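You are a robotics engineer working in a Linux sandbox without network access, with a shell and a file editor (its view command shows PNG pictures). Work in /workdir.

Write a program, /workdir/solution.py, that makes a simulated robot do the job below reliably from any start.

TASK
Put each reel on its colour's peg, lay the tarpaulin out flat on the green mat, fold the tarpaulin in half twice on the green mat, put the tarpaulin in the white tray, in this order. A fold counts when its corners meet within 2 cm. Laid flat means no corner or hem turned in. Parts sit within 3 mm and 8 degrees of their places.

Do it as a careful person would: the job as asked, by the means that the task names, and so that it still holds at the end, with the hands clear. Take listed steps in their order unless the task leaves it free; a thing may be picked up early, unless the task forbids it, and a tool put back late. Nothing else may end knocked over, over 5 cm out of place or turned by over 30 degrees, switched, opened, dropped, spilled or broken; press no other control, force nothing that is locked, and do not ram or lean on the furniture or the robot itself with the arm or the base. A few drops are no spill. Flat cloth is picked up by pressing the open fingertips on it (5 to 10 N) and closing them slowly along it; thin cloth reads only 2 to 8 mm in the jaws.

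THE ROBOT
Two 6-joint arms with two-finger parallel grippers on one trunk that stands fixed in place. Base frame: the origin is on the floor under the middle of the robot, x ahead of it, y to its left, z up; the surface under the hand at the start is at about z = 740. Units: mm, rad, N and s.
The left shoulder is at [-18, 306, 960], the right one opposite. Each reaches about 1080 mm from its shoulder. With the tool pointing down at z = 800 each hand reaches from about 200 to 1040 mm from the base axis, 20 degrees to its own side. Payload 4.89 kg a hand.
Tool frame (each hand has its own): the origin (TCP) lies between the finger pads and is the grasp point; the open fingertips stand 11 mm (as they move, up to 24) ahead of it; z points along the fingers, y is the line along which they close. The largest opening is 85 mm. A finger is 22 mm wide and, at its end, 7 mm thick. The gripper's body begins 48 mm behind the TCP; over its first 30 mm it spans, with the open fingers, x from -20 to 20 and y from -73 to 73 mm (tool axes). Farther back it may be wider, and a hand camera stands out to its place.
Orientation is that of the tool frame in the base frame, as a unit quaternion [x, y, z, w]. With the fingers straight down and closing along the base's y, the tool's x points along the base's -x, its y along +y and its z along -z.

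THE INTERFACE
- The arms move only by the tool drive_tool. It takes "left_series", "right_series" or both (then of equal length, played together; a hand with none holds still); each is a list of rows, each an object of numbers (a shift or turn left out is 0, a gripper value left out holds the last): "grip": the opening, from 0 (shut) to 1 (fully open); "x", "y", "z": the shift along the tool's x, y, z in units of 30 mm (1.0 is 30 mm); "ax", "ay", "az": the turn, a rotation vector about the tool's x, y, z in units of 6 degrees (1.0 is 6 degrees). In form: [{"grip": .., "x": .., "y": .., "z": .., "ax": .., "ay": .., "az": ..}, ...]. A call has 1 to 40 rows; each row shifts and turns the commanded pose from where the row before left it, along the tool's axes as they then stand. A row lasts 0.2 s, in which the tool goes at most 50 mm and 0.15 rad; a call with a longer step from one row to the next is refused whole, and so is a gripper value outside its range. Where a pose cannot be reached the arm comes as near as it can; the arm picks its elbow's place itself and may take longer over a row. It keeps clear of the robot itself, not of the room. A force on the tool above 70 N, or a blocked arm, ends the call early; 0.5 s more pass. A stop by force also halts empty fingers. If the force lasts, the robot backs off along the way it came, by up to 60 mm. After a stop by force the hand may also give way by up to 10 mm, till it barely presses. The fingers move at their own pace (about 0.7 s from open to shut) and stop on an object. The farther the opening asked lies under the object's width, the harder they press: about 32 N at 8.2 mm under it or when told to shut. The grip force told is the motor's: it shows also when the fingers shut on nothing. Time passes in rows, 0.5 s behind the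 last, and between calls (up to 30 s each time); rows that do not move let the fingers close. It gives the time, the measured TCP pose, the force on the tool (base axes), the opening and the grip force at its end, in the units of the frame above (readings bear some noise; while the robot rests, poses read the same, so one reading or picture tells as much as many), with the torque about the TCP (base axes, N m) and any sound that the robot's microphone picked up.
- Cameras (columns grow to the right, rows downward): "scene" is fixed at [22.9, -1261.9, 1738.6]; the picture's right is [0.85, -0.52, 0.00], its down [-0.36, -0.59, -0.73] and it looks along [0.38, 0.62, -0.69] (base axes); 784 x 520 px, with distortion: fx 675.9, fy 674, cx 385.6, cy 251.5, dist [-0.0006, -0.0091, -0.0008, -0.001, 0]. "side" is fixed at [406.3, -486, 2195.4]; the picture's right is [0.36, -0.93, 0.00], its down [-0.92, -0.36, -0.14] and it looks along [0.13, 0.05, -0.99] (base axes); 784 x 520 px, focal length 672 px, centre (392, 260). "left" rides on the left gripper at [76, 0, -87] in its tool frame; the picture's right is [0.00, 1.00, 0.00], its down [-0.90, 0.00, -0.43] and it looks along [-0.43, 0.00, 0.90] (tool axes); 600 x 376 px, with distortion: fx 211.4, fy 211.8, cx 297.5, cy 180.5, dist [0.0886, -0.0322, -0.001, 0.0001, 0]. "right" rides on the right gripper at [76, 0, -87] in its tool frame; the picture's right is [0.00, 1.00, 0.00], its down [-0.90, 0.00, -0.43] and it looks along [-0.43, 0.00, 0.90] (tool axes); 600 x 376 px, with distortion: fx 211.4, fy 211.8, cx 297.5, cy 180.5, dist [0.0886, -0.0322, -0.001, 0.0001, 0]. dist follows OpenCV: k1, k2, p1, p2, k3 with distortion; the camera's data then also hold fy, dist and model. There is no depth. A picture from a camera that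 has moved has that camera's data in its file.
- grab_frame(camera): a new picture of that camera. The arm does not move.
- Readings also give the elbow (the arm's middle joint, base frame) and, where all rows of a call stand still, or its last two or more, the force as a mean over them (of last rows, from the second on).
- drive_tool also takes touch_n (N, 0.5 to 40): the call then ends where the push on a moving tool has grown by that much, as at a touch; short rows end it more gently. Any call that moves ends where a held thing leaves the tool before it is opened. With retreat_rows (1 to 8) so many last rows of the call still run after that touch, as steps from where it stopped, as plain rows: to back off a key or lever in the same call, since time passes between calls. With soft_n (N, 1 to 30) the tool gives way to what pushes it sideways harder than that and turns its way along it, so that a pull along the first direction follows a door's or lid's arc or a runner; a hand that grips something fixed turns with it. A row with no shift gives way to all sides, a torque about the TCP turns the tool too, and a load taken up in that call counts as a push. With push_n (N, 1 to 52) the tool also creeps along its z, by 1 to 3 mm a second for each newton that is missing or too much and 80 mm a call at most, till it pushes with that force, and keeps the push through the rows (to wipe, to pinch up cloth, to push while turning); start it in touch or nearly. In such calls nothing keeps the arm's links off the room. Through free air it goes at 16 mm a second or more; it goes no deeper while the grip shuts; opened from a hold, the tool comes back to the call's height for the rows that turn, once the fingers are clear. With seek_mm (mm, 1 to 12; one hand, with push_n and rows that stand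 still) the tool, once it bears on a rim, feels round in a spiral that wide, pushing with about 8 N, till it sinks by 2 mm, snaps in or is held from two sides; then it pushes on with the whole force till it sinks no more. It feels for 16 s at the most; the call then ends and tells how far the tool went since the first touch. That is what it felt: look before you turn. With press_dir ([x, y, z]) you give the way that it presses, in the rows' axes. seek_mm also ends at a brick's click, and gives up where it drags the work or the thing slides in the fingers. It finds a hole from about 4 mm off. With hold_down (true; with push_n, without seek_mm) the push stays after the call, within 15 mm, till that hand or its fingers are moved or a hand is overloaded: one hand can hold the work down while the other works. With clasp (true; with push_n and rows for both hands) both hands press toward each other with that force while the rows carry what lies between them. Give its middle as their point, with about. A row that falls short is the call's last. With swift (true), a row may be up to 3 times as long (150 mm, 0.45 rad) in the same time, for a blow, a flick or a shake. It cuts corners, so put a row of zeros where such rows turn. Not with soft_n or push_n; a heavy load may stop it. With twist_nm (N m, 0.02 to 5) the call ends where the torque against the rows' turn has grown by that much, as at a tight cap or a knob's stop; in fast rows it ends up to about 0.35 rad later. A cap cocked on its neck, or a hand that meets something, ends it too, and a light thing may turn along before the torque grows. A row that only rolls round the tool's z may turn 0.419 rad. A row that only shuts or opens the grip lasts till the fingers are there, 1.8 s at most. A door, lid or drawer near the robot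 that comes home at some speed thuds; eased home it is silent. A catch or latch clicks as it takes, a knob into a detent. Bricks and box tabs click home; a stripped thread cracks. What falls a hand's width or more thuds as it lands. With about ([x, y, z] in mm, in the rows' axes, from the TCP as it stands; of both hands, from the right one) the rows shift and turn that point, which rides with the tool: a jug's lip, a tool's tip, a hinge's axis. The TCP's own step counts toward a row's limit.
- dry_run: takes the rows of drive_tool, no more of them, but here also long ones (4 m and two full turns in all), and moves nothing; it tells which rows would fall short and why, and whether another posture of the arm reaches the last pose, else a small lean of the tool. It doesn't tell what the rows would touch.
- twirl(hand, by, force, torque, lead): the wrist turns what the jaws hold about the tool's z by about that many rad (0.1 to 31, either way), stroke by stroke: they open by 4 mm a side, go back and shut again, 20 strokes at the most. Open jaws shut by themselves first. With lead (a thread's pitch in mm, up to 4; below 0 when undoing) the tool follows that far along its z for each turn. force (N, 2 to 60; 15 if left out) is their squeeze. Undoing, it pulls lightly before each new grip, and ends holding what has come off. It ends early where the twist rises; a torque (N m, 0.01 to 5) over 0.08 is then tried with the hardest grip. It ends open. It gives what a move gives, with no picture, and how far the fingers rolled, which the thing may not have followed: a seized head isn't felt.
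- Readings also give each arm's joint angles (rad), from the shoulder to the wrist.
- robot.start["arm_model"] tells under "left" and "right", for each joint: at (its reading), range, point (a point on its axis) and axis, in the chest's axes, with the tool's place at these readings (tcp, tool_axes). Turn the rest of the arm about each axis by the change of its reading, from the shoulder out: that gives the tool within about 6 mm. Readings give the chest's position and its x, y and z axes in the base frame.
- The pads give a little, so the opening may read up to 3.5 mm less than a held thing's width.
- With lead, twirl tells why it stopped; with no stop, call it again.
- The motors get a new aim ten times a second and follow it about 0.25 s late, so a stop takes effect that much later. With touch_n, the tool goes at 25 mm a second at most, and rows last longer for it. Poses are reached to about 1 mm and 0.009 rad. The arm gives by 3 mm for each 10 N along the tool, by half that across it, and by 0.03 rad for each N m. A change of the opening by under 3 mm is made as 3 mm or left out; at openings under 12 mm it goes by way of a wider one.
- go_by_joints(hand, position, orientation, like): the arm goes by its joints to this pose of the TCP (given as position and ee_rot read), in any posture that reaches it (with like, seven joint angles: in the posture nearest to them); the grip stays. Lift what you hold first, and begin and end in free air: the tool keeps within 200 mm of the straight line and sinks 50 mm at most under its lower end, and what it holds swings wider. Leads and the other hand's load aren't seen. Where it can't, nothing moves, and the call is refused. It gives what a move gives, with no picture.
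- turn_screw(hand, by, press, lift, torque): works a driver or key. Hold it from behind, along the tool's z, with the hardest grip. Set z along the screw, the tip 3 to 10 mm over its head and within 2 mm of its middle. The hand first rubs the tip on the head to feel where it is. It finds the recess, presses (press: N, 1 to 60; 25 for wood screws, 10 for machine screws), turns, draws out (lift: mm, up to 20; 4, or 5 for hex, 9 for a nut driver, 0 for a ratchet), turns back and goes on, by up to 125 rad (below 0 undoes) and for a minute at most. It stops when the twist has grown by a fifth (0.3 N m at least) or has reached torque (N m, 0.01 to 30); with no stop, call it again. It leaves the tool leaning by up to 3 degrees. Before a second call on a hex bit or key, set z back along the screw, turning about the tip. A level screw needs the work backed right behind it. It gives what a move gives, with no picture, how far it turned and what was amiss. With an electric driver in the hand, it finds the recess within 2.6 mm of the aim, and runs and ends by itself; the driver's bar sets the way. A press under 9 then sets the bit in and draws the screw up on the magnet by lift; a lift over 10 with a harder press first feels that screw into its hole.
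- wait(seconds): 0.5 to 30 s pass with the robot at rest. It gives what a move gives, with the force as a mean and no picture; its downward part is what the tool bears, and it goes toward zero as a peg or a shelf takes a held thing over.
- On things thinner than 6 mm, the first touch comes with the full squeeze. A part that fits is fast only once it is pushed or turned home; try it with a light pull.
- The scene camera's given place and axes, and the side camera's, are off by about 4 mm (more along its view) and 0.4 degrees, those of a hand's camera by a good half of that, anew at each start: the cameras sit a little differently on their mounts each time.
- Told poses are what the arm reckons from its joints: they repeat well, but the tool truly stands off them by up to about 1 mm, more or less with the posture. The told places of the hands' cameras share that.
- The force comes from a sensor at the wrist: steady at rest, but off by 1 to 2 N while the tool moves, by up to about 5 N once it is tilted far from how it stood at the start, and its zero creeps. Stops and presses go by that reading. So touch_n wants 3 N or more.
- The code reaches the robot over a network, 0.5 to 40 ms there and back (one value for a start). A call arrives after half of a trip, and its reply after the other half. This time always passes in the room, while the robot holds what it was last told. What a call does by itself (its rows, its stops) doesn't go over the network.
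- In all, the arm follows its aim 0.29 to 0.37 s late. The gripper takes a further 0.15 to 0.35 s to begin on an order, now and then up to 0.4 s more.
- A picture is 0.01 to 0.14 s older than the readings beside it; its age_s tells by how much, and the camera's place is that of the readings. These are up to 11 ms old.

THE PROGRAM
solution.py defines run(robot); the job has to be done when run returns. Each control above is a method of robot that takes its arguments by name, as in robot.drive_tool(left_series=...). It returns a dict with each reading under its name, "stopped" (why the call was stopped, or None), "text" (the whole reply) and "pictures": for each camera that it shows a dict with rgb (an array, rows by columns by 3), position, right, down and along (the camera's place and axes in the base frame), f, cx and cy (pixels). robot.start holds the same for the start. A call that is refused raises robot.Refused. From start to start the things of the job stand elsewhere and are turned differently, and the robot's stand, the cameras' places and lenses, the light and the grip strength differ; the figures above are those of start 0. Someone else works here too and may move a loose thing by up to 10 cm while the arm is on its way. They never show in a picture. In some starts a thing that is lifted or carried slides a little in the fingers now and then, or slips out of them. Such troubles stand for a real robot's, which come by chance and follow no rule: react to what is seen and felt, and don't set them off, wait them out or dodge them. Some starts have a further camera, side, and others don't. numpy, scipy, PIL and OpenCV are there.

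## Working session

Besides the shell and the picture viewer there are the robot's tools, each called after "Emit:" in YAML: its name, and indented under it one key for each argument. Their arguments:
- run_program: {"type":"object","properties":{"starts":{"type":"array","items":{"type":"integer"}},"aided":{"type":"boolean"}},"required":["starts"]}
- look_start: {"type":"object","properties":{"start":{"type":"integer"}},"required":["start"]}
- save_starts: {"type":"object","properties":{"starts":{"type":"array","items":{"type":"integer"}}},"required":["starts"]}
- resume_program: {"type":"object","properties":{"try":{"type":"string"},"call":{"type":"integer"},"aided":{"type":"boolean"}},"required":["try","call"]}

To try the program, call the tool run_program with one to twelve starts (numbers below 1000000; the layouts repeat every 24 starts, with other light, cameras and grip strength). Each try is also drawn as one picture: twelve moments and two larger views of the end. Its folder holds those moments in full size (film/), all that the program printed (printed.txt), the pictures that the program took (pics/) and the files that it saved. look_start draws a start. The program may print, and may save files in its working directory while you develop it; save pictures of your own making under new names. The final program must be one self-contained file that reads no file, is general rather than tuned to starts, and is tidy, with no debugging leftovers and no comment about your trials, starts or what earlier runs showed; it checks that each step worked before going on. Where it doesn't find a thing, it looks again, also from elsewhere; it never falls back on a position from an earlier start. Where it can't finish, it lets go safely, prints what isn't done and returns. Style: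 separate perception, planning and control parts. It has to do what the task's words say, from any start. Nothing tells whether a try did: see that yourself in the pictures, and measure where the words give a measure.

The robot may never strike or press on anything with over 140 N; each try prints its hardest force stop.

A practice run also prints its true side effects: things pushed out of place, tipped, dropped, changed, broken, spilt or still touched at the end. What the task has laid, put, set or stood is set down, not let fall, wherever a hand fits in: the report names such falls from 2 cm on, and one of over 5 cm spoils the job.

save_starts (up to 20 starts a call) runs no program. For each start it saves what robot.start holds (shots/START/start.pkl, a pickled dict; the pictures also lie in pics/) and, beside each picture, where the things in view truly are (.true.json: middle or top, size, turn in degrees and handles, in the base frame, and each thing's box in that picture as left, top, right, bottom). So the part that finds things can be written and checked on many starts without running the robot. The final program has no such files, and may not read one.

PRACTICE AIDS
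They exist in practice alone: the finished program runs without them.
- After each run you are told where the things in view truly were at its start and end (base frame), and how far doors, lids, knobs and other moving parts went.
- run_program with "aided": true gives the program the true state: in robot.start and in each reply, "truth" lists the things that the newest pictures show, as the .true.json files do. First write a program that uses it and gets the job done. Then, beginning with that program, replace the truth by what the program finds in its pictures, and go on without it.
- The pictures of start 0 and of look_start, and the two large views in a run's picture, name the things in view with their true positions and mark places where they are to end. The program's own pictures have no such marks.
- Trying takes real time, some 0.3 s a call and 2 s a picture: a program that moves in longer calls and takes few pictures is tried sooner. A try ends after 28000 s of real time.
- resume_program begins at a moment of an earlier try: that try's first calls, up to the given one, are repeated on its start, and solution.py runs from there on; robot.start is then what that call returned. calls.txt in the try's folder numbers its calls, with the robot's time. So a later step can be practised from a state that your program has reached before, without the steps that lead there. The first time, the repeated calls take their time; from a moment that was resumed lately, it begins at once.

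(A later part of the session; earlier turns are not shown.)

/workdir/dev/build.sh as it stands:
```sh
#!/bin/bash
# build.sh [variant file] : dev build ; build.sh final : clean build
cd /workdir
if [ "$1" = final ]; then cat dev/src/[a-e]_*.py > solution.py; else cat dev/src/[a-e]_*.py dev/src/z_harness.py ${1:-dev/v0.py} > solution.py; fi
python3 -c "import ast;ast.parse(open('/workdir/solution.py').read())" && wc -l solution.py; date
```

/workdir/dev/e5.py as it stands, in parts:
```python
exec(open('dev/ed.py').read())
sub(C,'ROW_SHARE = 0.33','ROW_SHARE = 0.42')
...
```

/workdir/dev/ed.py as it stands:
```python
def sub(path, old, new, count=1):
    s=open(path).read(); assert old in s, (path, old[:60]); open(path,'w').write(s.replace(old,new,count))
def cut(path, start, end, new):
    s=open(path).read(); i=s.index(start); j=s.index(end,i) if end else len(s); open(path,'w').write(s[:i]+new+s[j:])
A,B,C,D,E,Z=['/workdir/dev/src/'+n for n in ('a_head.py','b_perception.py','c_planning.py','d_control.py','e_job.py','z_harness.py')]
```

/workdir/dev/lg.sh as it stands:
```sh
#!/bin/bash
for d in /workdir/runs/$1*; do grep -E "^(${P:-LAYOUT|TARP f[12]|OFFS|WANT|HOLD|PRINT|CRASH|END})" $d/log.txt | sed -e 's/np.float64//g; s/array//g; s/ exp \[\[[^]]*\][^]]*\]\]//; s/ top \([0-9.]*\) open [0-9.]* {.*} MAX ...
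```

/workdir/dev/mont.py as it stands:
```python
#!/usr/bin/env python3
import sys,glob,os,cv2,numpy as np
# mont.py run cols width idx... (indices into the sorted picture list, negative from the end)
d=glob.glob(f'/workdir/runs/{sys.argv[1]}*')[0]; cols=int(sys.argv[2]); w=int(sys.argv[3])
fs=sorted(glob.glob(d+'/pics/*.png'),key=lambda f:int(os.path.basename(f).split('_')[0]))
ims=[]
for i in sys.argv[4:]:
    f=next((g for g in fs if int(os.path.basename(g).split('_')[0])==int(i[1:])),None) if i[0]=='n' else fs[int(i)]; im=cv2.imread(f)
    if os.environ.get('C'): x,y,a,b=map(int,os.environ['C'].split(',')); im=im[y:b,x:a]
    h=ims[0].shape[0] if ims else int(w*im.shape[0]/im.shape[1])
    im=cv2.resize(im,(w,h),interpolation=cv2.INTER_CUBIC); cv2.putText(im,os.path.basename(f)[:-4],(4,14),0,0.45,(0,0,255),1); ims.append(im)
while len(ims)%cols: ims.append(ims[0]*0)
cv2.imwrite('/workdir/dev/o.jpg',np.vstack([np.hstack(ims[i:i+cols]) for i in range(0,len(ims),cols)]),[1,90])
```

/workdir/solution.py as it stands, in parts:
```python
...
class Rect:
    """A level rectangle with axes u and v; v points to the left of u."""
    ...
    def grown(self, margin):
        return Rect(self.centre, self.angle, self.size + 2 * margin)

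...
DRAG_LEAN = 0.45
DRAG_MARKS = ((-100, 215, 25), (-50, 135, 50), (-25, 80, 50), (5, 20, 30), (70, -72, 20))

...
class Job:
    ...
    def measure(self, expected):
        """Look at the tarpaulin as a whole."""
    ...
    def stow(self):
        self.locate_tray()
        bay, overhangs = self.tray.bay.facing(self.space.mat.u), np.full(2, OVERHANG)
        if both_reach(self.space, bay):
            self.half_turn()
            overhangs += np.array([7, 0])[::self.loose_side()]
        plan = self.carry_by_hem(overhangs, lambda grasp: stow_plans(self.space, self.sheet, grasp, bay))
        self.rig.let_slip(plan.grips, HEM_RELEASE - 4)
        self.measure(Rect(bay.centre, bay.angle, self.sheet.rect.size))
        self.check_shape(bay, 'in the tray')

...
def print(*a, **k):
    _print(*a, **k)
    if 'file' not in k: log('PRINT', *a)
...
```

Emit:
resume_program:
  try: "034_start0"
  call: 111
  aided: true

```text
start 0: the program ran to its end; ended at 298 s after 73 calls; force stops 0; side effects: none; picture: runs/042_start0/film.png
truly, at the start (base frame, mm): red strap reel middle [610.0, -623.0, 755.0], turned -151.0 degrees; yellow strap reel middle [541.0, -532.0, 755.0], turned -167.0 degrees; green strap reel middle [606.0, -323.0, 755.0], turned -153.0 degrees; black strap reel middle [485.0, -445.0, 755.0], turned 73.0 degrees; tarpaulin middle [882.0, -227.0, 741.0], its own corners [[1109.0, -261.0, 745.0], [856.0, -9.0, 743.0], [664.0, -189.0, 745.0], [917.0, -445.0, 741.0]], 100% lying open; green mat top [636.0, -438.0, 742.0], turned -135.0 degrees; white tray top [430.0, -706.0, 745.0], turned -135.0 degrees; white tray middle [403.0, -679.0, 758.0], turned -135.0 degrees; bearing packet middle [308.0, -810.0, 749.0], turned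 -141.0 degrees; spare servo middle [232.0, -733.0, 750.0], turned -127.0 degrees; spares box left side middle [231.0, -849.0, 741.0], turned to -0.0 degrees (shut 90.0, open 0.0); spares box left back ear middle [293.0, -912.0, 741.0], turned to 0.0 degrees (shut 90.0, open 0.0); spares box left front ear middle [168.0, -786.0, 741.0], turned to -0.0 degrees (shut 90.0, open 0.0)
truly, at the end (base frame, mm): red strap reel middle [365.0, -538.0, 758.0], turned -151.0 degrees; yellow strap reel middle [331.0, -573.0, 758.0], turned -167.0 degrees; green strap reel middle [296.0, -608.0, 758.0], turned -152.0 degrees; black strap reel middle [261.0, -642.0, 758.0], turned 73.0 degrees; tarpaulin middle [432.0, -725.0, 750.0], its own corners [[521.0, -786.0, 748.0], [522.0, -784.0, 747.0], [525.0, -779.0, 747.0], [510.0, -773.0, 746.0]], 27% lying open; green mat top [636.0, -438.0, 742.0], turned -135.0 degrees; white tray top [429.0, -705.0, 745.0], turned -135.0 degrees; bearing packet middle [308.0, -810.0, 749.0], turned -141.0 degrees; spares box left back ear middle [293.0, -912.0, 741.0], turned to 0.0 degrees (shut 90.0, open 0.0); spares box left side middle [231.0, -849.0, 741.0], turned to -0.0 degrees (shut 90.0, open 0.0); spare servo middle [232.0, -733.0, 750.0], turned -127.0 degrees; white tray middle [402.0, -679.0, 758.0], turned -135.0 degrees; spares box left lid wing middle [350.0, -982.0, 741.0], turned to 0.0 degrees (shut 90.0, open 0.0); spares box left front ear middle [168.0, -786.0, 741.0], turned to -0.0 degrees (shut 90.0, open 0.0); spares box back wall middle [214.0, -992.0, 741.0], turned to -0.0 degrees (shut 90.0, open 0.0); spares box middle [151.0, -929.0, 741.0], turned -135.0 degrees
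truly, parts that move: spares box left side turns from 90 (shut) to 0 (open) degrees: -0 at the start, -0 to -0 on the way, -0 at the end; spares box left back ear turns from 90 (shut) to 0 (open) degrees: 0 at the start, 0 to 0 on the way, 0 at the end; spares box left front ear turns from 90 (shut) to 0 (open) degrees: -0 at the start, -0 to -0 on the way, -0 at the end; spares box inner wall turns from 90 (shut) to 0 (open) degrees: -0 at the start, -0 to -0 on the way, -0 at the end; spares box left lid wing turns from 90 (shut) to 0 (open) degrees: 0 at the start, 0 to 0 on the way, 0 at the end; spares box front wall turns from 90 (shut) to 0 (open) degrees: -0 at the start, -0 to -0 on the way, -0 at the end; spares box back wall turns from 90 (shut) to 0 (open) degrees: -0 at the start, -0 to -0 on the way, -0 at the end; spares box lid turns from 90 (shut) to 0 (open) degrees: -0 at the start, -0 to -0 on the way, -0 at the end
```

```bash
cd /workdir; P='TARP|HOLD|OFFS|PRINT|CRASH' dev/lg.sh 042 170; ls runs/042_start0/pics/*.png | xargs -n1 basename | tr '\n' ' '
```

```text
TARP f1 [[459,-413,746],[466,-418,746],[640,-617,746],[643,-609,743]] top 757.0 MAX 9.1
TARP f1 [[478,-271,724],[482,-272,733],[668,-457,746],[671,-449,743]] top 758.0 MAX 9.9
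TARP f1 [[478,-270,723],[482,-271,732],[669,-455,746],[671,-447,743]] top 758.0 MAX 9.9
HOLD True {'left': ([65.3,-0. , 1. ]),'right': ([-65.3,  0. , -1. ])} open [2.9,2.9]
TARP carry [[602,-393,778],[606,-391,775],[629,-414,745],[626,-403,743]] top 778.0 MAX 47.5
OFFS -1 [2.8 2.3] other [15.5 10.1] flap 24.4 lean 0.2
TARP f2 [[624,-418,748],[626,-415,746],[629,-414,745],[626,-403,743]] top 764.0 MAX 15.9
TARP f2 [[566,-362,747],[570,-359,746],[572,-358,745],[570,-347,743]] top 758.0 MAX 16.0
HOLD True {'right': ([-69.9, -0. ,  1. ])} open [84.7,4.8]
TARP carry [[534,-368,746],[539,-365,745],[545,-364,743],[536,-349,743]] top 794.0 MAX 19.3
TARP carry [[601,-461,747],[600,-455,746],[602,-449,744],[585,-450,743]] top 795.0 MAX 19.8
TARP carry [[575,-562,751],[574,-557,749],[576,-551,745],[559,-552,743]] top 820.0 MAX 20.5
TARP carry [[557,-625,752],[556,-619,750],[559,-613,745],[542,-613,743]] top 821.0 MAX 21.2
TARP carry [[538,-699,754],[538,-693,755],[542,-689,757],[530,-680,753]] top 800.0 MAX 20.6
TARP carry [[521,-786,748],[522,-784,748],[525,-779,747],[510,-773,746]] top 791.0 MAX 17.1
TARP carry [[521,-786,748],[522,-784,748],[525,-779,747],[510,-773,746]] top 791.0 MAX 17.1
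TARP f2 [[521,-786,748],[522,-784,747],[525,-779,747],[510,-773,746]] top 769.0 MAX 17.1
138_right.png 140_right.png 142_right.png 152_right.png 161_right.png 171_scene.png 172_right.png 173_left.png 178_right.png 181_right.png 188_right.png 196_scene.png 198_scene.png 200_scene.png 202_scene.png 204_scene.png 206_scene.png 207_scene.png 211_right.png 213_right.png 215_right.png 217_right.png 
```

```bash
cd /workdir; python3 dev/mont.py 042_start0 3 500 n178 n188 n211; cp dev/o.jpg /tmp/a.jpg; C=150,230,510,470 python3 dev/mont.py 042_start0 3 500 n196 n198 n200 n202 n204 n206; python3 -c "
import cv2,numpy as np
cv2.imwrite('dev/o.jpg',np.vstack([cv2.imread('/tmp/a.jpg'),cv2.imread('dev/o.jpg')]))"; tail -22 runs/042_start0/log.txt | sed 's/array//g' | cut -c1-170
```

```text
TARP carry [[557, -625, 752], [556, -619, 750], [559, -613, 745], [542, -613, 743]] top 821.0 open 0.23 {'01': [1, -6, 2], '02': [-2, -12, 7], '03': [15, -12, 9], '12': [
  #56 t285.9 r370 4 rows {} ('r', [436.4, -696.9, 791.3], [0.6, 0.2, 0.6], 4.1) 
  #57 grab scene
TARP carry [[538, -699, 754], [538, -693, 755], [542, -689, 757], [530, -680, 753]] top 800.0 open 0.24 {'01': [0, -6, -1], '02': [-4, -10, -3], '03': [8, -19, 1], '12': 
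  #58 t288.2 r390 8 rows {} ('r', [418.5, -808.9, 781.9], [0.6, 0.8, 1.7], 4.1) 
  #59 grab scene
TARP carry [[521, -786, 748], [522, -784, 748], [525, -779, 747], [510, -773, 746]] top 791.0 open 0.25 {'01': [-1, -2, 0], '02': [-4, -7, 1], '03': [11, -13, 2], '12': [
  #60 grab scene
TARP carry [[521, -786, 748], [522, -784, 748], [525, -779, 747], [510, -773, 746]] top 791.0 open 0.25 {'01': [-1, -2, 0], '02': [-4, -7, 1], '03': [11, -13, 2], '12': [
  #61 t289.6 r404 1 rows {} ('r', [418.5, -808.8, 781.8], [0.2, -0.1, 0.9], 16.1) 
  #62 t291.4 r416 6 rows {} ('r', [389.4, -819.3, 844.6], [0.0, 0.4, 0.5], 16.1) 
  #63 t293.3 r418 6 rows {} ('r', [451.2, -726.5, 892.7], [-0.1, -0.3, 0.3], 85.2) 
  #64 grab right
  #65 t294.6 r421 2 rows {} ('r', [436.1, -656.2, 927.8], [0.6, -0.2, 0.4], 85.2) 
  #66 grab right
  #67 t296.2 r424 4 rows {} ('r', [450.7, -811.9, 928.3], [-0.2, 0.2, 0.2], 85.2) 
  #68 grab right
  #69 t297.6 r426 3 rows {} ('r', [352.9, -825.7, 963.2], [-0.1, 0.1, 0.0], 85.2) 
  #70 grab right
SHEET 2 [[ 434.9 -721.3] -67.3 [184.  126.1]] exp [[ 429.2 -705. ] -44.8 [131.8 185.2]] [[342, -665], [414, -832], [521, -783], [463, -605]]
TARP f2 [[521, -786, 748], [522, -784, 747], [525, -779, 747], [510, -773, 746]] top 769.0 open 0.27 {'01': [-1, -2, 1], '02': [-4, -7, 1], '03': [11, -13, 2], '12': [-3,
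END 00:26:03 297.6
```

View /workdir/dev/o.jpg

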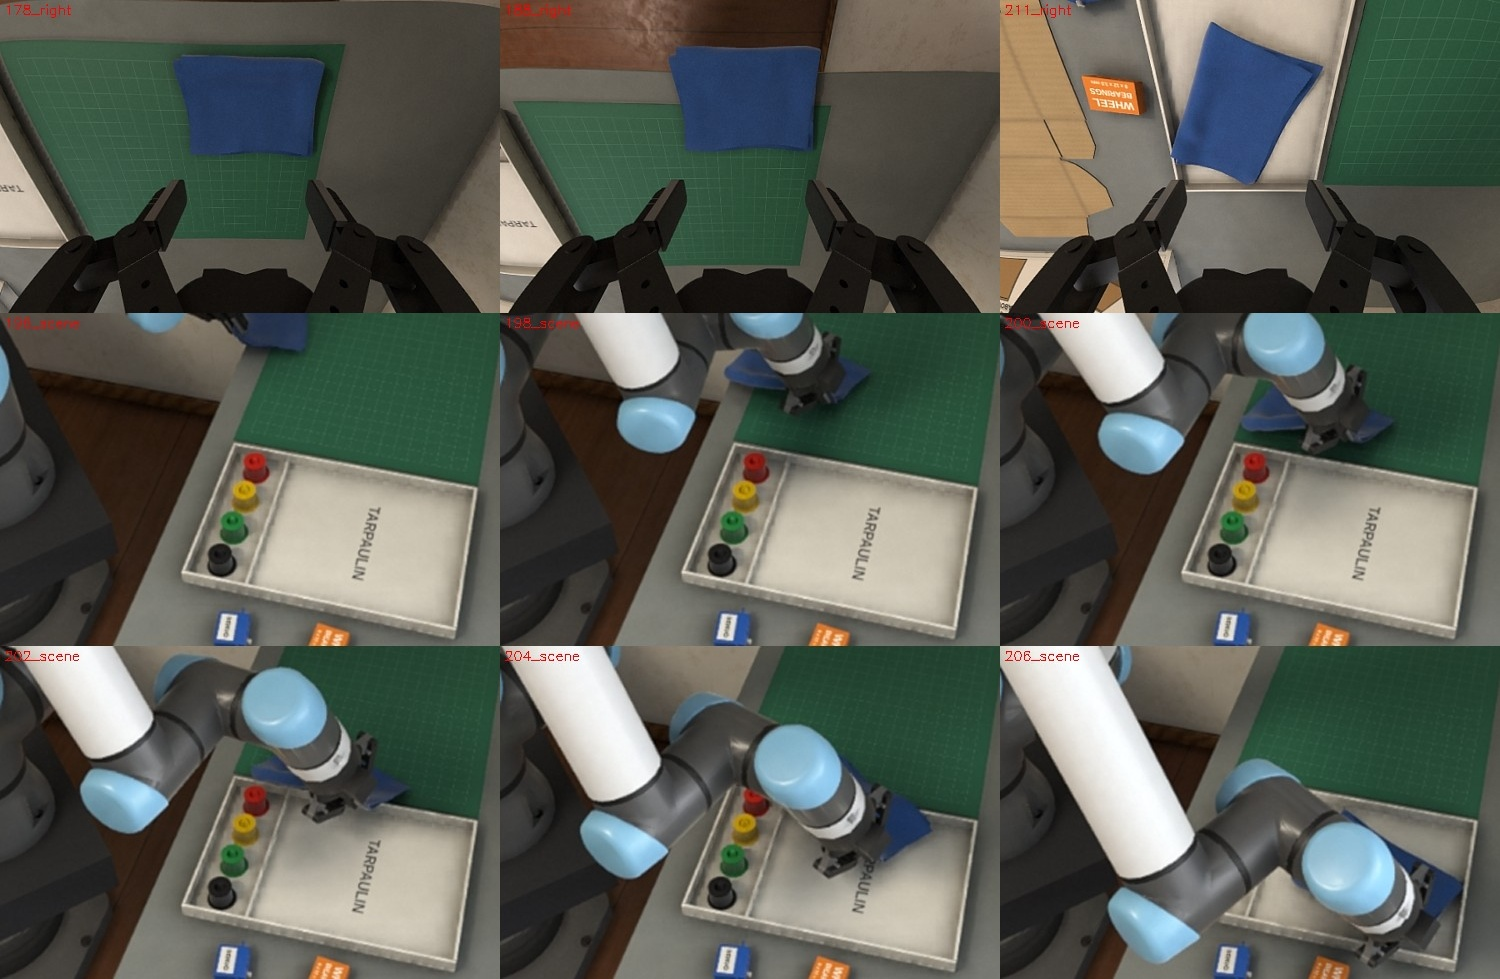

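```bash
cd /workdir; cat > /tmp/e.py <<'EOF'
exec(open('dev/ed.py').read())
sub(C,"(5, 20, 30), (70, -72, 20))","(5, 20, 30), (64, -62, 20))")
sub(E,"self.measure(Rect(bay.centre, bay.angle, self.sheet.rect.size))","self.measure(bay.grown(-10))")
EOF
python3 /tmp/e.py; dev/build.sh final; python3 - <<'EOF'
import ast,re
s=open('/workdir/solution.py').read(); t=ast.parse(s)
for i,l in enumerate(s.split('\n'),1):
    if len(l)>120: print('LONG',i,len(l),l.strip()[:70])
words=re.findall(r'\w+',s)
from collections import Counter; c=Counter(words)
for n in ast.walk(t):
    if isinstance(n,(ast.FunctionDef,ast.ClassDef)) and c[n.name]<2 and n.name not in('run','__init__'): print('unused def',n.name)
    if isinstance(n,ast.FunctionDef):
        used={x.id for x in ast.walk(n) if isinstance(x,ast.Name) and isinstance(x.ctx,ast.Load)}
        for a in n.args.args:
            if a.arg not in used and a.arg not in('self','cls'): print('unused arg',n.name,a.arg)
        for x in ast.walk(n):
            if isinstance(x,ast.Name) and isinstance(x.ctx,ast.Store) and x.id not in used and x.id!='_': print('unused var',n.name,x.id)
for n in t.body:
    if isinstance(n,ast.Assign):
        for x in ast.walk(n.targets[0]):
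            if isinstance(x,ast.Name) and c[x.id]<2: print('unused const',x.id)
    if isinstance(n,(ast.Import,ast.ImportFrom)):
        for a in n.names:
            if c[a.asname or a.name]<2: print('unused import',a.name)
EOF
```

```text
1820 solution.py
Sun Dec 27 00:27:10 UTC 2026
LONG 354 130 score = cv2.filter2D(votes, -1, np.maximum(square, 0)) + cv2.filter2D(
LONG 916 124 """The place on the mat, well in from its edges and toward the farther
```

```bash
cd /workdir && ls && ls dev dev/src && wc -l dev/src/* solution.py && awk 'length>120 {print FILENAME": "FNR": "length}' solution.py
```

```text
dev
pics
runs
shots
solution.py
start0
dev:
_x.py
build.sh
cam0.py
crop.py
dry_rows.pkl
e1.py
e10.py
e2.py
e3.py
e4.py
e5.py
e6.py
e7.py
e8.py
e9.py
ed.py
last.sh
lay.py
lg.sh
lib0.py
lp.py
m2.sh
m_scene0.jpg
m_scene1.jpg
m_side0.jpg
m_side1.jpg
mo.py
mont.py
o.jpg
o2.jpg
sheets.py
show.sh
skew.py
sm.py
src
src_bak1
src_ctx5
src_ctx6
src_ctx7
src_ctx9a
summ.py
t1.py
t10.py
t11.py
t12.py
t13.py
t14.py
t15.py
t16.py
t17.py
t18.py
t19.py
t2.py
t20.py
t21.py
t22.py
t23.py
t24.py
t25.py
t26.py
t27.py
t3.py
t4.py
t5.py
t6.py
t7.py
t8.py
t9.py
tents.py
v0.py
v1.py
v2.py
v3.py
x1.py
x10.py
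x2.py
x3.py
x4.py
x5.py
x6.py
x7.py
x8.py
x9.py
xb.sh
xlib.py
zoom.py

dev/src:
a_head.py
b_perception.py
c_planning.py
d_control.py
e_job.py
z_harness.py
   161 dev/src/a_head.py
   352 dev/src/b_perception.py
   586 dev/src/c_planning.py
   309 dev/src/d_control.py
   412 dev/src/e_job.py
    93 dev/src/z_harness.py
  1820 solution.py
  3733 total
solution.py: 354: 130
solution.py: 916: 124
```

```bash
cd /workdir && cat dev/src/a_head.py dev/src/b_perception.py
```

```text
"""Put the reels on their pegs, then lay out, fold and stow the tarpaulin.

Lengths are in mm, angles in rad, and places in the robot's base frame.
"""
import copy
import itertools
import math
import re
from collections import namedtuple

import cv2
import numpy as np
from scipy.ndimage import gaussian_filter1d
from scipy.optimize import least_squares
from scipy.spatial.transform import Rotation

# The things of the job.
TABLE_Z = 740.0
MAT_Z = TABLE_Z + 2
MAT_SIZE = (330.0, 410.0)
TRAY_FLOOR_Z = TABLE_Z + 5
TRAY_RIM_Z = TABLE_Z + 36
TRAY_SIZE = (330.0, 210.0)
BAY_SIZE = (240.0, 198.0)
PEG_TOP_Z = TABLE_Z + 39
PEGS_TO_TRAY = 125.0
PEGS_TO_BAY = 163.0
PEGS_TO_DIVIDER = 39.0
WALL = 4.0
PEG_RADIUS = 5.0
DISC_RADIUS = 17.9
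REEL_RADIUS = 14.5
REEL_HEIGHT = 26.0
TARP_SIZE = (270.0, 360.0)
COLOURS = ('black', 'green', 'yellow', 'red')

# The robot.
HANDS = ('left', 'right')
FULL_OPENING = 85.0
CAMERA_IN_TOOL = np.array([76.0, 0.0, -87.0])


class Failed(Exception):
    """A step did not work."""


# ======================================================================
# Geometry
# ======================================================================

UP = np.array([0.0, 0.0, 1.0])
Pose = namedtuple('Pose', 'p R')


def length(vector):
    return math.sqrt(vector @ vector)


def unit(vector):
    return vector / length(vector)


def heading(angle):
    return np.array([math.cos(angle), math.sin(angle), 0.0])


def bearing(vector):
    return math.atan2(vector[1], vector[0])


def left_of(vector):
    return np.array([-vector[1], vector[0], 0.0])


def wrap(angle):
    return (angle + math.pi) % (2 * math.pi) - math.pi


def at_height(point, z):
    return np.array([point[0], point[1], z])


def apart(first, second):
    """Distance between two points, seen from above."""
    return math.hypot(first[0] - second[0], first[1] - second[1])


def turn(rotation_vector):
    return cv2.Rodrigues(np.asarray(rotation_vector, float))[0]


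def tilt(lean):
    """The rotation that tips downward fingers toward the level vector lean, by its length."""
    return turn(-left_of(lean))


def pointing(yaw, lean=(0.0, 0.0)):
    """Tool axes with the fingers down and the camera behind them, seen along yaw."""
    ahead = heading(yaw)
    return tilt(lean) @ np.column_stack([-ahead, left_of(ahead), -UP])


def yaw_and_lean(axes):
    """The inverse of pointing()."""
    lean = heading(bearing(axes[:, 2])) * math.acos(min(1.0, -axes[2, 2]))
    return bearing(-tilt(-lean) @ axes[:, 0]), lean


def finger_length(opening):
    """How far the fingertips stand ahead of the TCP at this opening."""
    return math.sqrt(57.5 ** 2 - (opening / 2 - 5.6) ** 2) - 33


def tips_at(point, axes, opening=0.0):
    """The pose that has the middle between the fingertips at point."""
    return Pose(point - axes[:, 2] * finger_length(opening), axes)


def raised(pose, height):
    return Pose(pose.p + height * UP, pose.R)


class Rect:
    """A level rectangle with axes u and v; v points to the left of u."""

    def __init__(self, centre, angle, size):
        self.centre = at_height(centre, 0.0)
        self.angle = angle
        self.size = np.array(size, float)
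        self.u = heading(angle)
        self.v = left_of(self.u)

    @classmethod
    def around(cls, points):
        centre, size, degrees = cv2.minAreaRect(np.float32(points[:, :2]))
        return cls(centre, math.radians(degrees), size)

    def at(self, a, b, z=0.0):
        return self.centre + a * self.u + b * self.v + z * UP

    def local(self, points):
        return (points - self.centre) @ np.column_stack([self.u, self.v])

    def corners(self):
        return np.array([self.at(*(self.size / 2 * signs))
                         for signs in ((-1, -1), (1, -1), (1, 1), (-1, 1))])

    def margin(self, points):
        """How far inside the rectangle the outermost of the points lies."""
        return float(np.min(self.size / 2 - np.abs(self.local(points))))

    def grown(self, margin):
        return Rect(self.centre, self.angle, self.size + 2 * margin)

    def facing(self, direction):
        """The same rectangle, with u along the side that is nearest to direction."""
        quarters = round(wrap(bearing(direction) - self.angle) / (math.pi / 2))
        size = self.size[::-1] if quarters % 2 else self.size
        return Rect(self.centre, self.angle + quarters * math.pi / 2, size)


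# ======================================================================
# Perception
# ======================================================================

Blob = namedtuple('Blob', 'centre area outline')
Tray = namedtuple('Tray', 'outline bay')
Sheet = namedtuple('Sheet', 'rect corners outline')


def greenness(rgb):
    return (rgb[..., 1] - np.maximum(rgb[..., 0], rgb[..., 2])) / rgb.max(-1)


class View:
    """One picture with the geometry of its camera."""

    def __init__(self, camera, picture):
        self.rgb = np.asarray(picture['rgb'], np.float32) / 255
        self.position = np.array(picture['position'], float)
        self.axes = np.array([picture['right'], picture['down'], picture['along']], float)
        self.matrix = np.array([[picture['f'], 0, picture['cx']],
                                [0, picture.get('fy', picture['f']), picture['cy']],
                                [0, 0, 1]], float)
        self.distortion = np.array(picture.get('dist', np.zeros(5)), float)
        self.finger_slope = 0.12 if camera in HANDS else math.inf
        coarse = cv2.resize(self.rgb, None, fx=0.25, fy=0.25, interpolation=cv2.INTER_AREA) + 1e-3
        mat = coarse[greenness(coarse) > 0.12]
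        self.mat_brightness = float(np.percentile(mat[:, 1], 65)) if len(mat) > 400 else 0.31
        self.mat_greenness = float(np.median(greenness(mat))) if len(mat) > 400 else 0.28

    def remounted(self, mount):
        """This view with its camera shifted (mm) and turned (mrad) along its own axes."""
        view = copy.copy(self)
        view.position = self.position + mount[:3] @ self.axes
        view.axes = turn(mount[3:] / 1000) @ self.axes
        return view

    def project(self, points):
        """Pixels of the points, and whether each is in the picture and clear of the fingers."""
        local = (points - self.position) @ self.axes.T
        depth = np.maximum(local[..., 2], 1e-3)
        x, y = np.clip(local[..., 0] / depth, -2, 2), np.clip(local[..., 1] / depth, -2, 2)
        k1, k2, p1, p2, k3 = self.distortion
        r2 = x * x + y * y
        radial = 1 + r2 * (k1 + r2 * (k2 + r2 * k3))
        bent = np.stack([x * radial + 2 * p1 * x * y + p2 * (r2 + 2 * x * x),
                         y * radial + 2 * p2 * x * y + p1 * (r2 + 2 * y * y)], -1)
        pixels = bent * self.matrix.diagonal()[:2] + self.matrix[:2, 2]
        inside = np.all((pixels > 1) & (pixels < np.array(self.rgb.shape[1::-1]) - 2), -1)
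        return pixels, inside & (r2 < 2.4) & (y < self.finger_slope)

    def sample(self, points):
        """Colours at a grid of points, and whether each point is seen."""
        pixels, seen = self.project(points)
        colours = cv2.remap(self.rgb, np.float32(pixels), None, cv2.INTER_CUBIC)
        return np.clip(colours, 1e-3, 1), seen

    def on_plane(self, pixels, z):
        flat = cv2.undistortPointsIter(np.float64(pixels).reshape(-1, 1, 2), self.matrix, self.distortion,
                                       None, None, (cv2.TERM_CRITERIA_COUNT, 20, 0)).reshape(-1, 2)
        rays = np.column_stack([flat, np.ones(len(flat))]) @ self.axes
        return self.position + rays * ((z - self.position[2]) / rays[:, 2])[:, None]


class TopView:
    """A view laid out on a level plane, in cells of step mm."""

    def __init__(self, view, area, z, step=1.0):
        a, b = (np.arange(-half, half, step) for half in area.size / 2)
        self.area, self.z, self.step, self.eye = area, z, step, view.position
        self.mat_greenness = view.mat_greenness
        self.points = area.at(a[:, None, None], b[None, :, None], z)
        colours, self.seen = view.sample(self.points)
        self.rgb = cv2.GaussianBlur(colours, (0, 0), 0.8) / view.mat_brightness

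    def mask(self, colour):
        red, green, blue = np.moveaxis(self.rgb, -1, 0)
        bright = self.rgb.max(-1)
        saturation = 1 - self.rgb.min(-1) / bright
        if colour == 'green':
            found = (greenness(self.rgb) > 0.12) & (green - red > 0.27 * bright) & (bright > 0.3)
        elif colour == 'vivid green':
            found = (greenness(self.rgb) > self.mat_greenness + 0.1) & (bright > 0.45)
        elif colour == 'blue':
            found = (blue - green > 0.11 * bright) & (blue - red > np.where(bright < 2.2, 0.2, 0.42) * bright)
        elif colour == 'red':
            found = red - np.maximum(green, blue) > 0.5 * bright
        elif colour == 'yellow':
            found = (np.minimum(red, green) - blue > 0.42 * bright) & (red > 0.85 * green)
        elif colour == 'deep black':
            found = (bright < 0.48) & ((saturation < 0.33) | (bright < 0.2))
        else:
            found = (bright < 0.68) & (saturation < 0.33)
        return found & self.seen

    def columns(self, columns):
        """The cells in which upright cylinders, each (place, radius, top), show."""
        covered = np.zeros(self.seen.shape, np.uint8)
        for place, radius, top in columns:
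            for z in np.arange(TRAY_FLOOR_Z, top + 1, 2.0):
                scale = (self.eye[2] - self.z) / (self.eye[2] - z)
                cell = (self.area.local(self.eye + scale * (place - self.eye)) + self.area.size / 2) / self.step
                cv2.circle(covered, (round(cell[1]), round(cell[0])), round(radius * scale / self.step), 1, -1)
        return covered > 0

    def blobs(self, mask, least_area, gap=3.0, speck=3.0):
        """The patches of mask, largest first, with gaps closed and specks removed."""
        mask = np.uint8(mask)
        for operation, size in ((cv2.MORPH_CLOSE, gap), (cv2.MORPH_OPEN, speck)):
            mask = cv2.morphologyEx(mask, operation, self._disc(size))
        found = []
        for contour in cv2.findContours(mask, cv2.RETR_EXTERNAL, cv2.CHAIN_APPROX_NONE)[0]:
            if cv2.contourArea(contour) * self.step ** 2 < least_area:
                continue
            inside = cv2.drawContours(np.zeros_like(mask), [contour], 0, 1, -1) > 0
            found.append(Blob(centre=self.points[inside].mean(0), area=inside.sum() * self.step ** 2,
                              outline=self.points[contour[:, 0, 1], contour[:, 0, 0]]))
        return sorted(found, key=lambda blob: -blob.area)

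    def _disc(self, diameter):
        cells = 2 * int(diameter / self.step / 2) + 1
        return cv2.getStructuringElement(cv2.MORPH_ELLIPSE, (cells, cells))


def find_mat(views):
    """The mat, with v pointing to the end at which the tarpaulin lies, and the tarpaulin's middle."""
    tops = [TopView(view, Rect((600, 0), 0.0, (1400, 2200)), MAT_Z, 3.0) for view in views]
    green = tops[0].blobs(np.any([top.mask('green') for top in tops], 0), 50000, gap=15, speck=30)
    blue = tops[0].blobs(np.any([top.mask('blue') for top in tops], 0), 15000, speck=15)
    if not green or not blue:
        return None
    seen = Rect.around(green[0].outline)
    tarp = min(blue, key=lambda blob: apart(blob.centre, seen.centre) / blob.area).centre
    seen = seen.facing(-left_of(tarp - seen.centre))
    a, b = seen.local(green[0].outline).T
    near, far = (np.median(a[side * a > seen.size[0] / 2 - 25]) for side in (-1, 1))
    end = np.median(b[b < 25 - seen.size[1] / 2])
    return Rect(seen.at((near + far) / 2, end + MAT_SIZE[1] / 2), seen.angle, MAT_SIZE), tarp


def shades(colour):
    """The masks in which a thing of this colour may stand out from the mat or from a shadow."""
    return {'green': ('vivid green', 'green'), 'black': ('black', 'deep black')}.get(colour, (colour,))


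def round_patches(view, area, colour, z, ignored=()):
    """Patches of this colour, apart from the ignored columns, that have about the size of a reel or a peg's disc."""
    top = TopView(view, area, z, 1.5)
    masks = [top.mask(shade) & ~top.columns(ignored) for shade in shades(colour)]
    patches = [patch for speck in (8, 19) for mask in masks
               for patch in top.blobs(mask, 220 if ignored else 350, gap=7, speck=speck)]
    return [patch for patch in patches if patch.area < 2400 and Rect.around(patch.outline).size.max() < 75]


def find_pegs(view, area):
    """Rough places of the pegs: round patches, one of each colour, that make an even row."""
    patches = [[patch.centre for patch in round_patches(view, area, colour, TRAY_FLOOR_Z + 4)] for colour in COLOURS]

    def unevenness(places):
        places = np.array(places)
        along = places @ np.linalg.svd(places - places.mean(0))[2][0]
        steps = np.diff(places[np.argsort(along)], axis=0)
        return np.linalg.norm(steps - steps.mean(0), axis=1).max() + abs(length(steps.mean(0)) - TRAY_SIZE[1] / 4.25)

    row = min(itertools.product(*patches), key=unevenness, default=None)
    return dict(zip(COLOURS, row)) if row and unevenness(row) < 15 else None


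def peg_columns(peg, margin):
    return [(peg, DISC_RADIUS + margin, TRAY_FLOOR_Z), (peg, PEG_RADIUS + margin, PEG_TOP_Z)]


def find_reel(view, area, colour, pegs, vain_places):
    """Rough place of the reel of this colour, if it is seen off its peg and off the places looked at in vain."""
    patches = round_patches(view, area, colour, MAT_Z + REEL_HEIGHT / 2, peg_columns(pegs[colour], 5))
    patches = [patch for patch in patches if all(apart(patch.centre, place) > 25 for place in vain_places)]
    best = max(patches, key=lambda patch: patch.area ** 1.5 / Rect.around(patch.outline).size.max() ** 2, default=None)
    return None if best is None else best.centre


def find_fallen_reel(view, guess, colour, pegs, seated):
    """The square that a reel on its side shows from above, or None; pegs may hide a part of it."""
    top = TopView(view, Rect(guess, 0.0, (110, 110)), MAT_Z + REEL_RADIUS + 4)
    hidden = top.columns(peg_columns(pegs[colour], 1.5) + [(peg, PEG_RADIUS, PEG_TOP_Z) for peg in pegs.values()]
                         + [(pegs[name], REEL_RADIUS, TRAY_FLOOR_Z + REEL_HEIGHT) for name in seated])
    cells = np.stack(np.meshgrid(*[np.arange(-28.0, 29)] * 2, [0.0], indexing='ij'), -1)[:, :, 0]
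    fits = []
    for shade, angle in itertools.product(shades(colour), np.radians(np.arange(0, 90, 3))):
        own = cv2.morphologyEx(np.uint8(top.mask(shade)), cv2.MORPH_CLOSE, np.ones((5, 5))) * 2.0 - 1
        outside = np.abs(Rect((0, 0), angle, (0, 0)).local(cells)).max(-1) - (REEL_RADIUS + REEL_HEIGHT / 2) / 2
        square = np.clip(-outside, -1, 1) * (outside < 4)
        votes = np.where(hidden, 0.0, own)
        score = cv2.filter2D(votes, -1, np.maximum(square, 0)) + cv2.filter2D(np.maximum(votes, 0), -1, 2 * np.minimum(square, 0))
        best = np.unravel_index(score.argmax(), score.shape)
        fits.append((score[best], top.points[best], angle))
    score, centre, angle = max(fits, key=lambda fit: fit[0])
    return Rect(centre, angle, (2 * REEL_RADIUS,) * 2) if score > 170 else None


def find_circle(view, guess, radius):
    """Centre and rim pixels of a level circle that lies within a few mm of guess, or None."""
    angles = np.linspace(0, 2 * math.pi, 72, endpoint=False)
    spokes = np.array([heading(angle) for angle in angles])
    centre = guess
    for slack in (6.0, 2.5):
        radii = np.arange(radius - slack, radius + slack, 0.1)
        points = centre + spokes[:, None] * radii[None, :, None]
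        colours, seen = view.sample(points)
        edges = np.linalg.norm(gaussian_filter1d(colours, 6, axis=1, order=1, mode='nearest'), axis=-1)
        rim = points[np.arange(len(angles)), edges.argmax(1)][seen.all(1)]
        if len(rim) < 50:
            return None
        fit = least_squares(lambda c, rim=rim: np.linalg.norm(rim[:, :2] - c[:2], axis=1) - c[2],
                            [*centre[:2], radius], loss='cauchy', f_scale=0.3)
        centre = at_height(fit.x, guess[2])
    on_rim = abs(fit.fun) < 0.7
    if on_rim.sum() < 42 or abs(fit.x[2] - radius) > 1.3:
        return None
    return centre, view.project(rim[on_rim])[0]


def find_round_top(view, guess, colour, radius, reach):
    """Like find_circle, for a round face of this colour within reach of guess."""
    patches = round_patches(view, Rect(guess, 0.0, (2 * reach + 60,) * 2), colour, guess[2])
    circles = (find_circle(view, patch.centre, radius) for patch in patches if apart(patch.centre, guess) < reach)
    return max(filter(None, circles), key=lambda circle: len(circle[1]), default=None)


def fit_mount(sightings):
    """The camera's error on its mount that makes views of the same discs agree, and the discs' places.

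    Each sighting is (view, colour, rough centre, rim pixels). Returns None if they are too few or disagree.
    """
    if len({id(sighting[0]) for sighting in sightings}) < 3:
        return None
    rough = {colour: centre[:2] for _, colour, centre, _ in sightings}
    colours = list(rough)

    def misfit(x):
        centres = dict(zip(colours, x[7:].reshape(-1, 2)))
        rims = [np.linalg.norm(view.remounted(x[:6]).on_plane(pixels, TRAY_FLOOR_Z)[:, :2] - centres[colour], axis=1)
                - x[6] for view, colour, _, pixels in sightings]
        return np.concatenate(rims + [x[:3] / 2, x[3:6] / 4])

    x = least_squares(misfit, np.concatenate([np.zeros(6), [DISC_RADIUS], *rough.values()])).x
    if np.std(misfit(x)) > 0.8:
        return None
    return x[:6], {colour: at_height(centre, TRAY_FLOOR_Z) for colour, centre in zip(colours, x[7:].reshape(-1, 2))}


def reel_is_seated(view, peg, colour):
    """Whether, seen from aslant, the reel shows beyond its disc just as far as a seated one does."""
    away = unit(at_height(peg - view.position, 0.0))
    slope = apart(peg, view.position) / (view.position[2] - TRAY_FLOOR_Z - REEL_HEIGHT)
    shares = []
    for height in (REEL_HEIGHT, REEL_HEIGHT + 14 / slope):
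        far_side = Rect(peg + away * (REEL_RADIUS - 5), bearing(away), (4, 12))
        shares.append(TopView(view, far_side, TRAY_FLOOR_Z + height).mask(colour).mean())
    return shares[0] > 0.5 > shares[1]


def find_tray(view, pegs):
    """The tray, which extends from the row of pegs to the side that is white."""
    places = np.array([at_height(place, 0.0) for place in pegs.values()])
    middle = places.mean(0)
    row = np.linalg.svd(places - middle)[2][0]

    def whiteness(way):
        top = TopView(view, Rect(middle + 100 * way, bearing(way), (80, 140)), TRAY_FLOOR_Z, 4.0)
        return np.median(top.rgb[top.seen].min(-1)) if top.seen.any() else 0.0

    way = max((left_of(row), -left_of(row)), key=whiteness)
    if whiteness(way) < 1.55:
        return None
    return Tray(Rect(middle + PEGS_TO_TRAY * way, bearing(way), TRAY_SIZE),
                Rect(middle + PEGS_TO_BAY * way, bearing(way), BAY_SIZE))


def find_table_edge(view, mat, side):
    """The frame on the table's front edge, level with the mat's middle and with u pointing inward; or None."""
    top = TopView(view, Rect(mat.at(-mat.size[0] / 2 - 55, side), mat.angle, (80, 460)), TABLE_Z)
    clear = (top.seen & ~top.mask('blue') & ~top.mask('green')).all(0)
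    steps = np.linalg.norm(gaussian_filter1d(top.rgb, 1.0, axis=0, order=1), axis=-1)
    points = top.points[steps.argmax(0), np.arange(len(clear))][clear]
    if len(points) < 60:
        return None
    depth, along = mat.local(points).T
    fit = least_squares(lambda line: np.append(line[0] + line[1] * (along - side) - depth, 300 * line[1]),
                        [np.median(depth), 0], loss='cauchy')
    if np.mean(abs(fit.fun) < 1.5) < 0.6:
        return None
    return Rect(mat.at(fit.x[0] - fit.x[1] * side, 0), mat.angle - fit.x[1], (0, 0))


def corner_of(outline, outward):
    """Where the two edges meet that form the outline's corner in the direction outward."""
    reach = outline @ outward
    tip = outline[reach > reach.max() - 1].mean(0)
    offsets = outline - tip
    near = abs(np.linalg.norm(offsets, axis=1) - 20) < 14
    edges = [outline[near & (side * offsets @ left_of(outward) > 0), :2] for side in (-1, 1)]
    if min(map(len, edges)) < 8:
        return tip
    normals = [np.linalg.svd(edge - edge.mean(0))[2][1] for edge in edges]
    meeting = np.linalg.lstsq(normals, [normal @ edge.mean(0) for normal, edge in zip(normals, edges)], rcond=None)[0]
    return at_height(meeting, tip[2]) if apart(meeting, tip) < 7 else tip


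def find_sheet(view, expected, z):
    """The tarpaulin near the expected rectangle, with its axes named as those of that rectangle."""
    top = TopView(view, expected.grown(170), z)
    patches = top.blobs(top.mask('blue'), 6000, gap=5, speck=0)
    if not patches:
        return None
    outline = patches[0].outline
    rect = Rect.around(outline).facing(expected.u)
    corners = np.array([corner_of(outline, heading(rect.angle + (2 * k - 3) * math.pi / 4)) for k in range(4)])
    return sheet_with(corners, outline)


def sheet_with(corners, outline):
    along_u = (corners[1] + corners[2] - corners[0] - corners[3]) / 2
    along_v = (corners[2] + corners[3] - corners[0] - corners[1]) / 2
    rect = Rect(corners.mean(0), bearing(along_u - left_of(along_v)), (length(along_u), length(along_v)))
    return Sheet(rect, corners, outline)


def straightened(sheet, flat):
    """The sheet as it would lie if its near hem did not droop, with the sides as long as those of flat."""
    corners = sheet.corners.copy()
    for near, far in ((0, 1), (3, 2)):
        corners[near] = corners[far] + unit(corners[near] - corners[far]) * apart(flat.corners[near], flat.corners[far])
    return sheet_with(corners, sheet.outline)


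def sheet_facing(sheet, direction):
    """The same sheet, with its axes and corners renamed so that u is nearest to direction."""
    rect = sheet.rect.facing(direction)
    quarters = round((rect.angle - sheet.rect.angle) / (math.pi / 2))
    return sheet._replace(rect=rect, corners=np.roll(sheet.corners, -quarters, axis=0))


def find_corner(view, guess, outward):
    """The corner of the tarpaulin that lies near guess beside the shut fingers, or None."""
    view = copy.copy(view)
    view.finger_slope = 0.5
    top = TopView(view, Rect(guess, 0.0, (130, 130)), guess[2], 0.7)
    patches = top.blobs(top.mask('blue'), 500, gap=3, speck=0)
    corner = corner_of(patches[0].outline, outward) if patches else None
    return corner if patches and apart(corner, guess) < 45 else None
```

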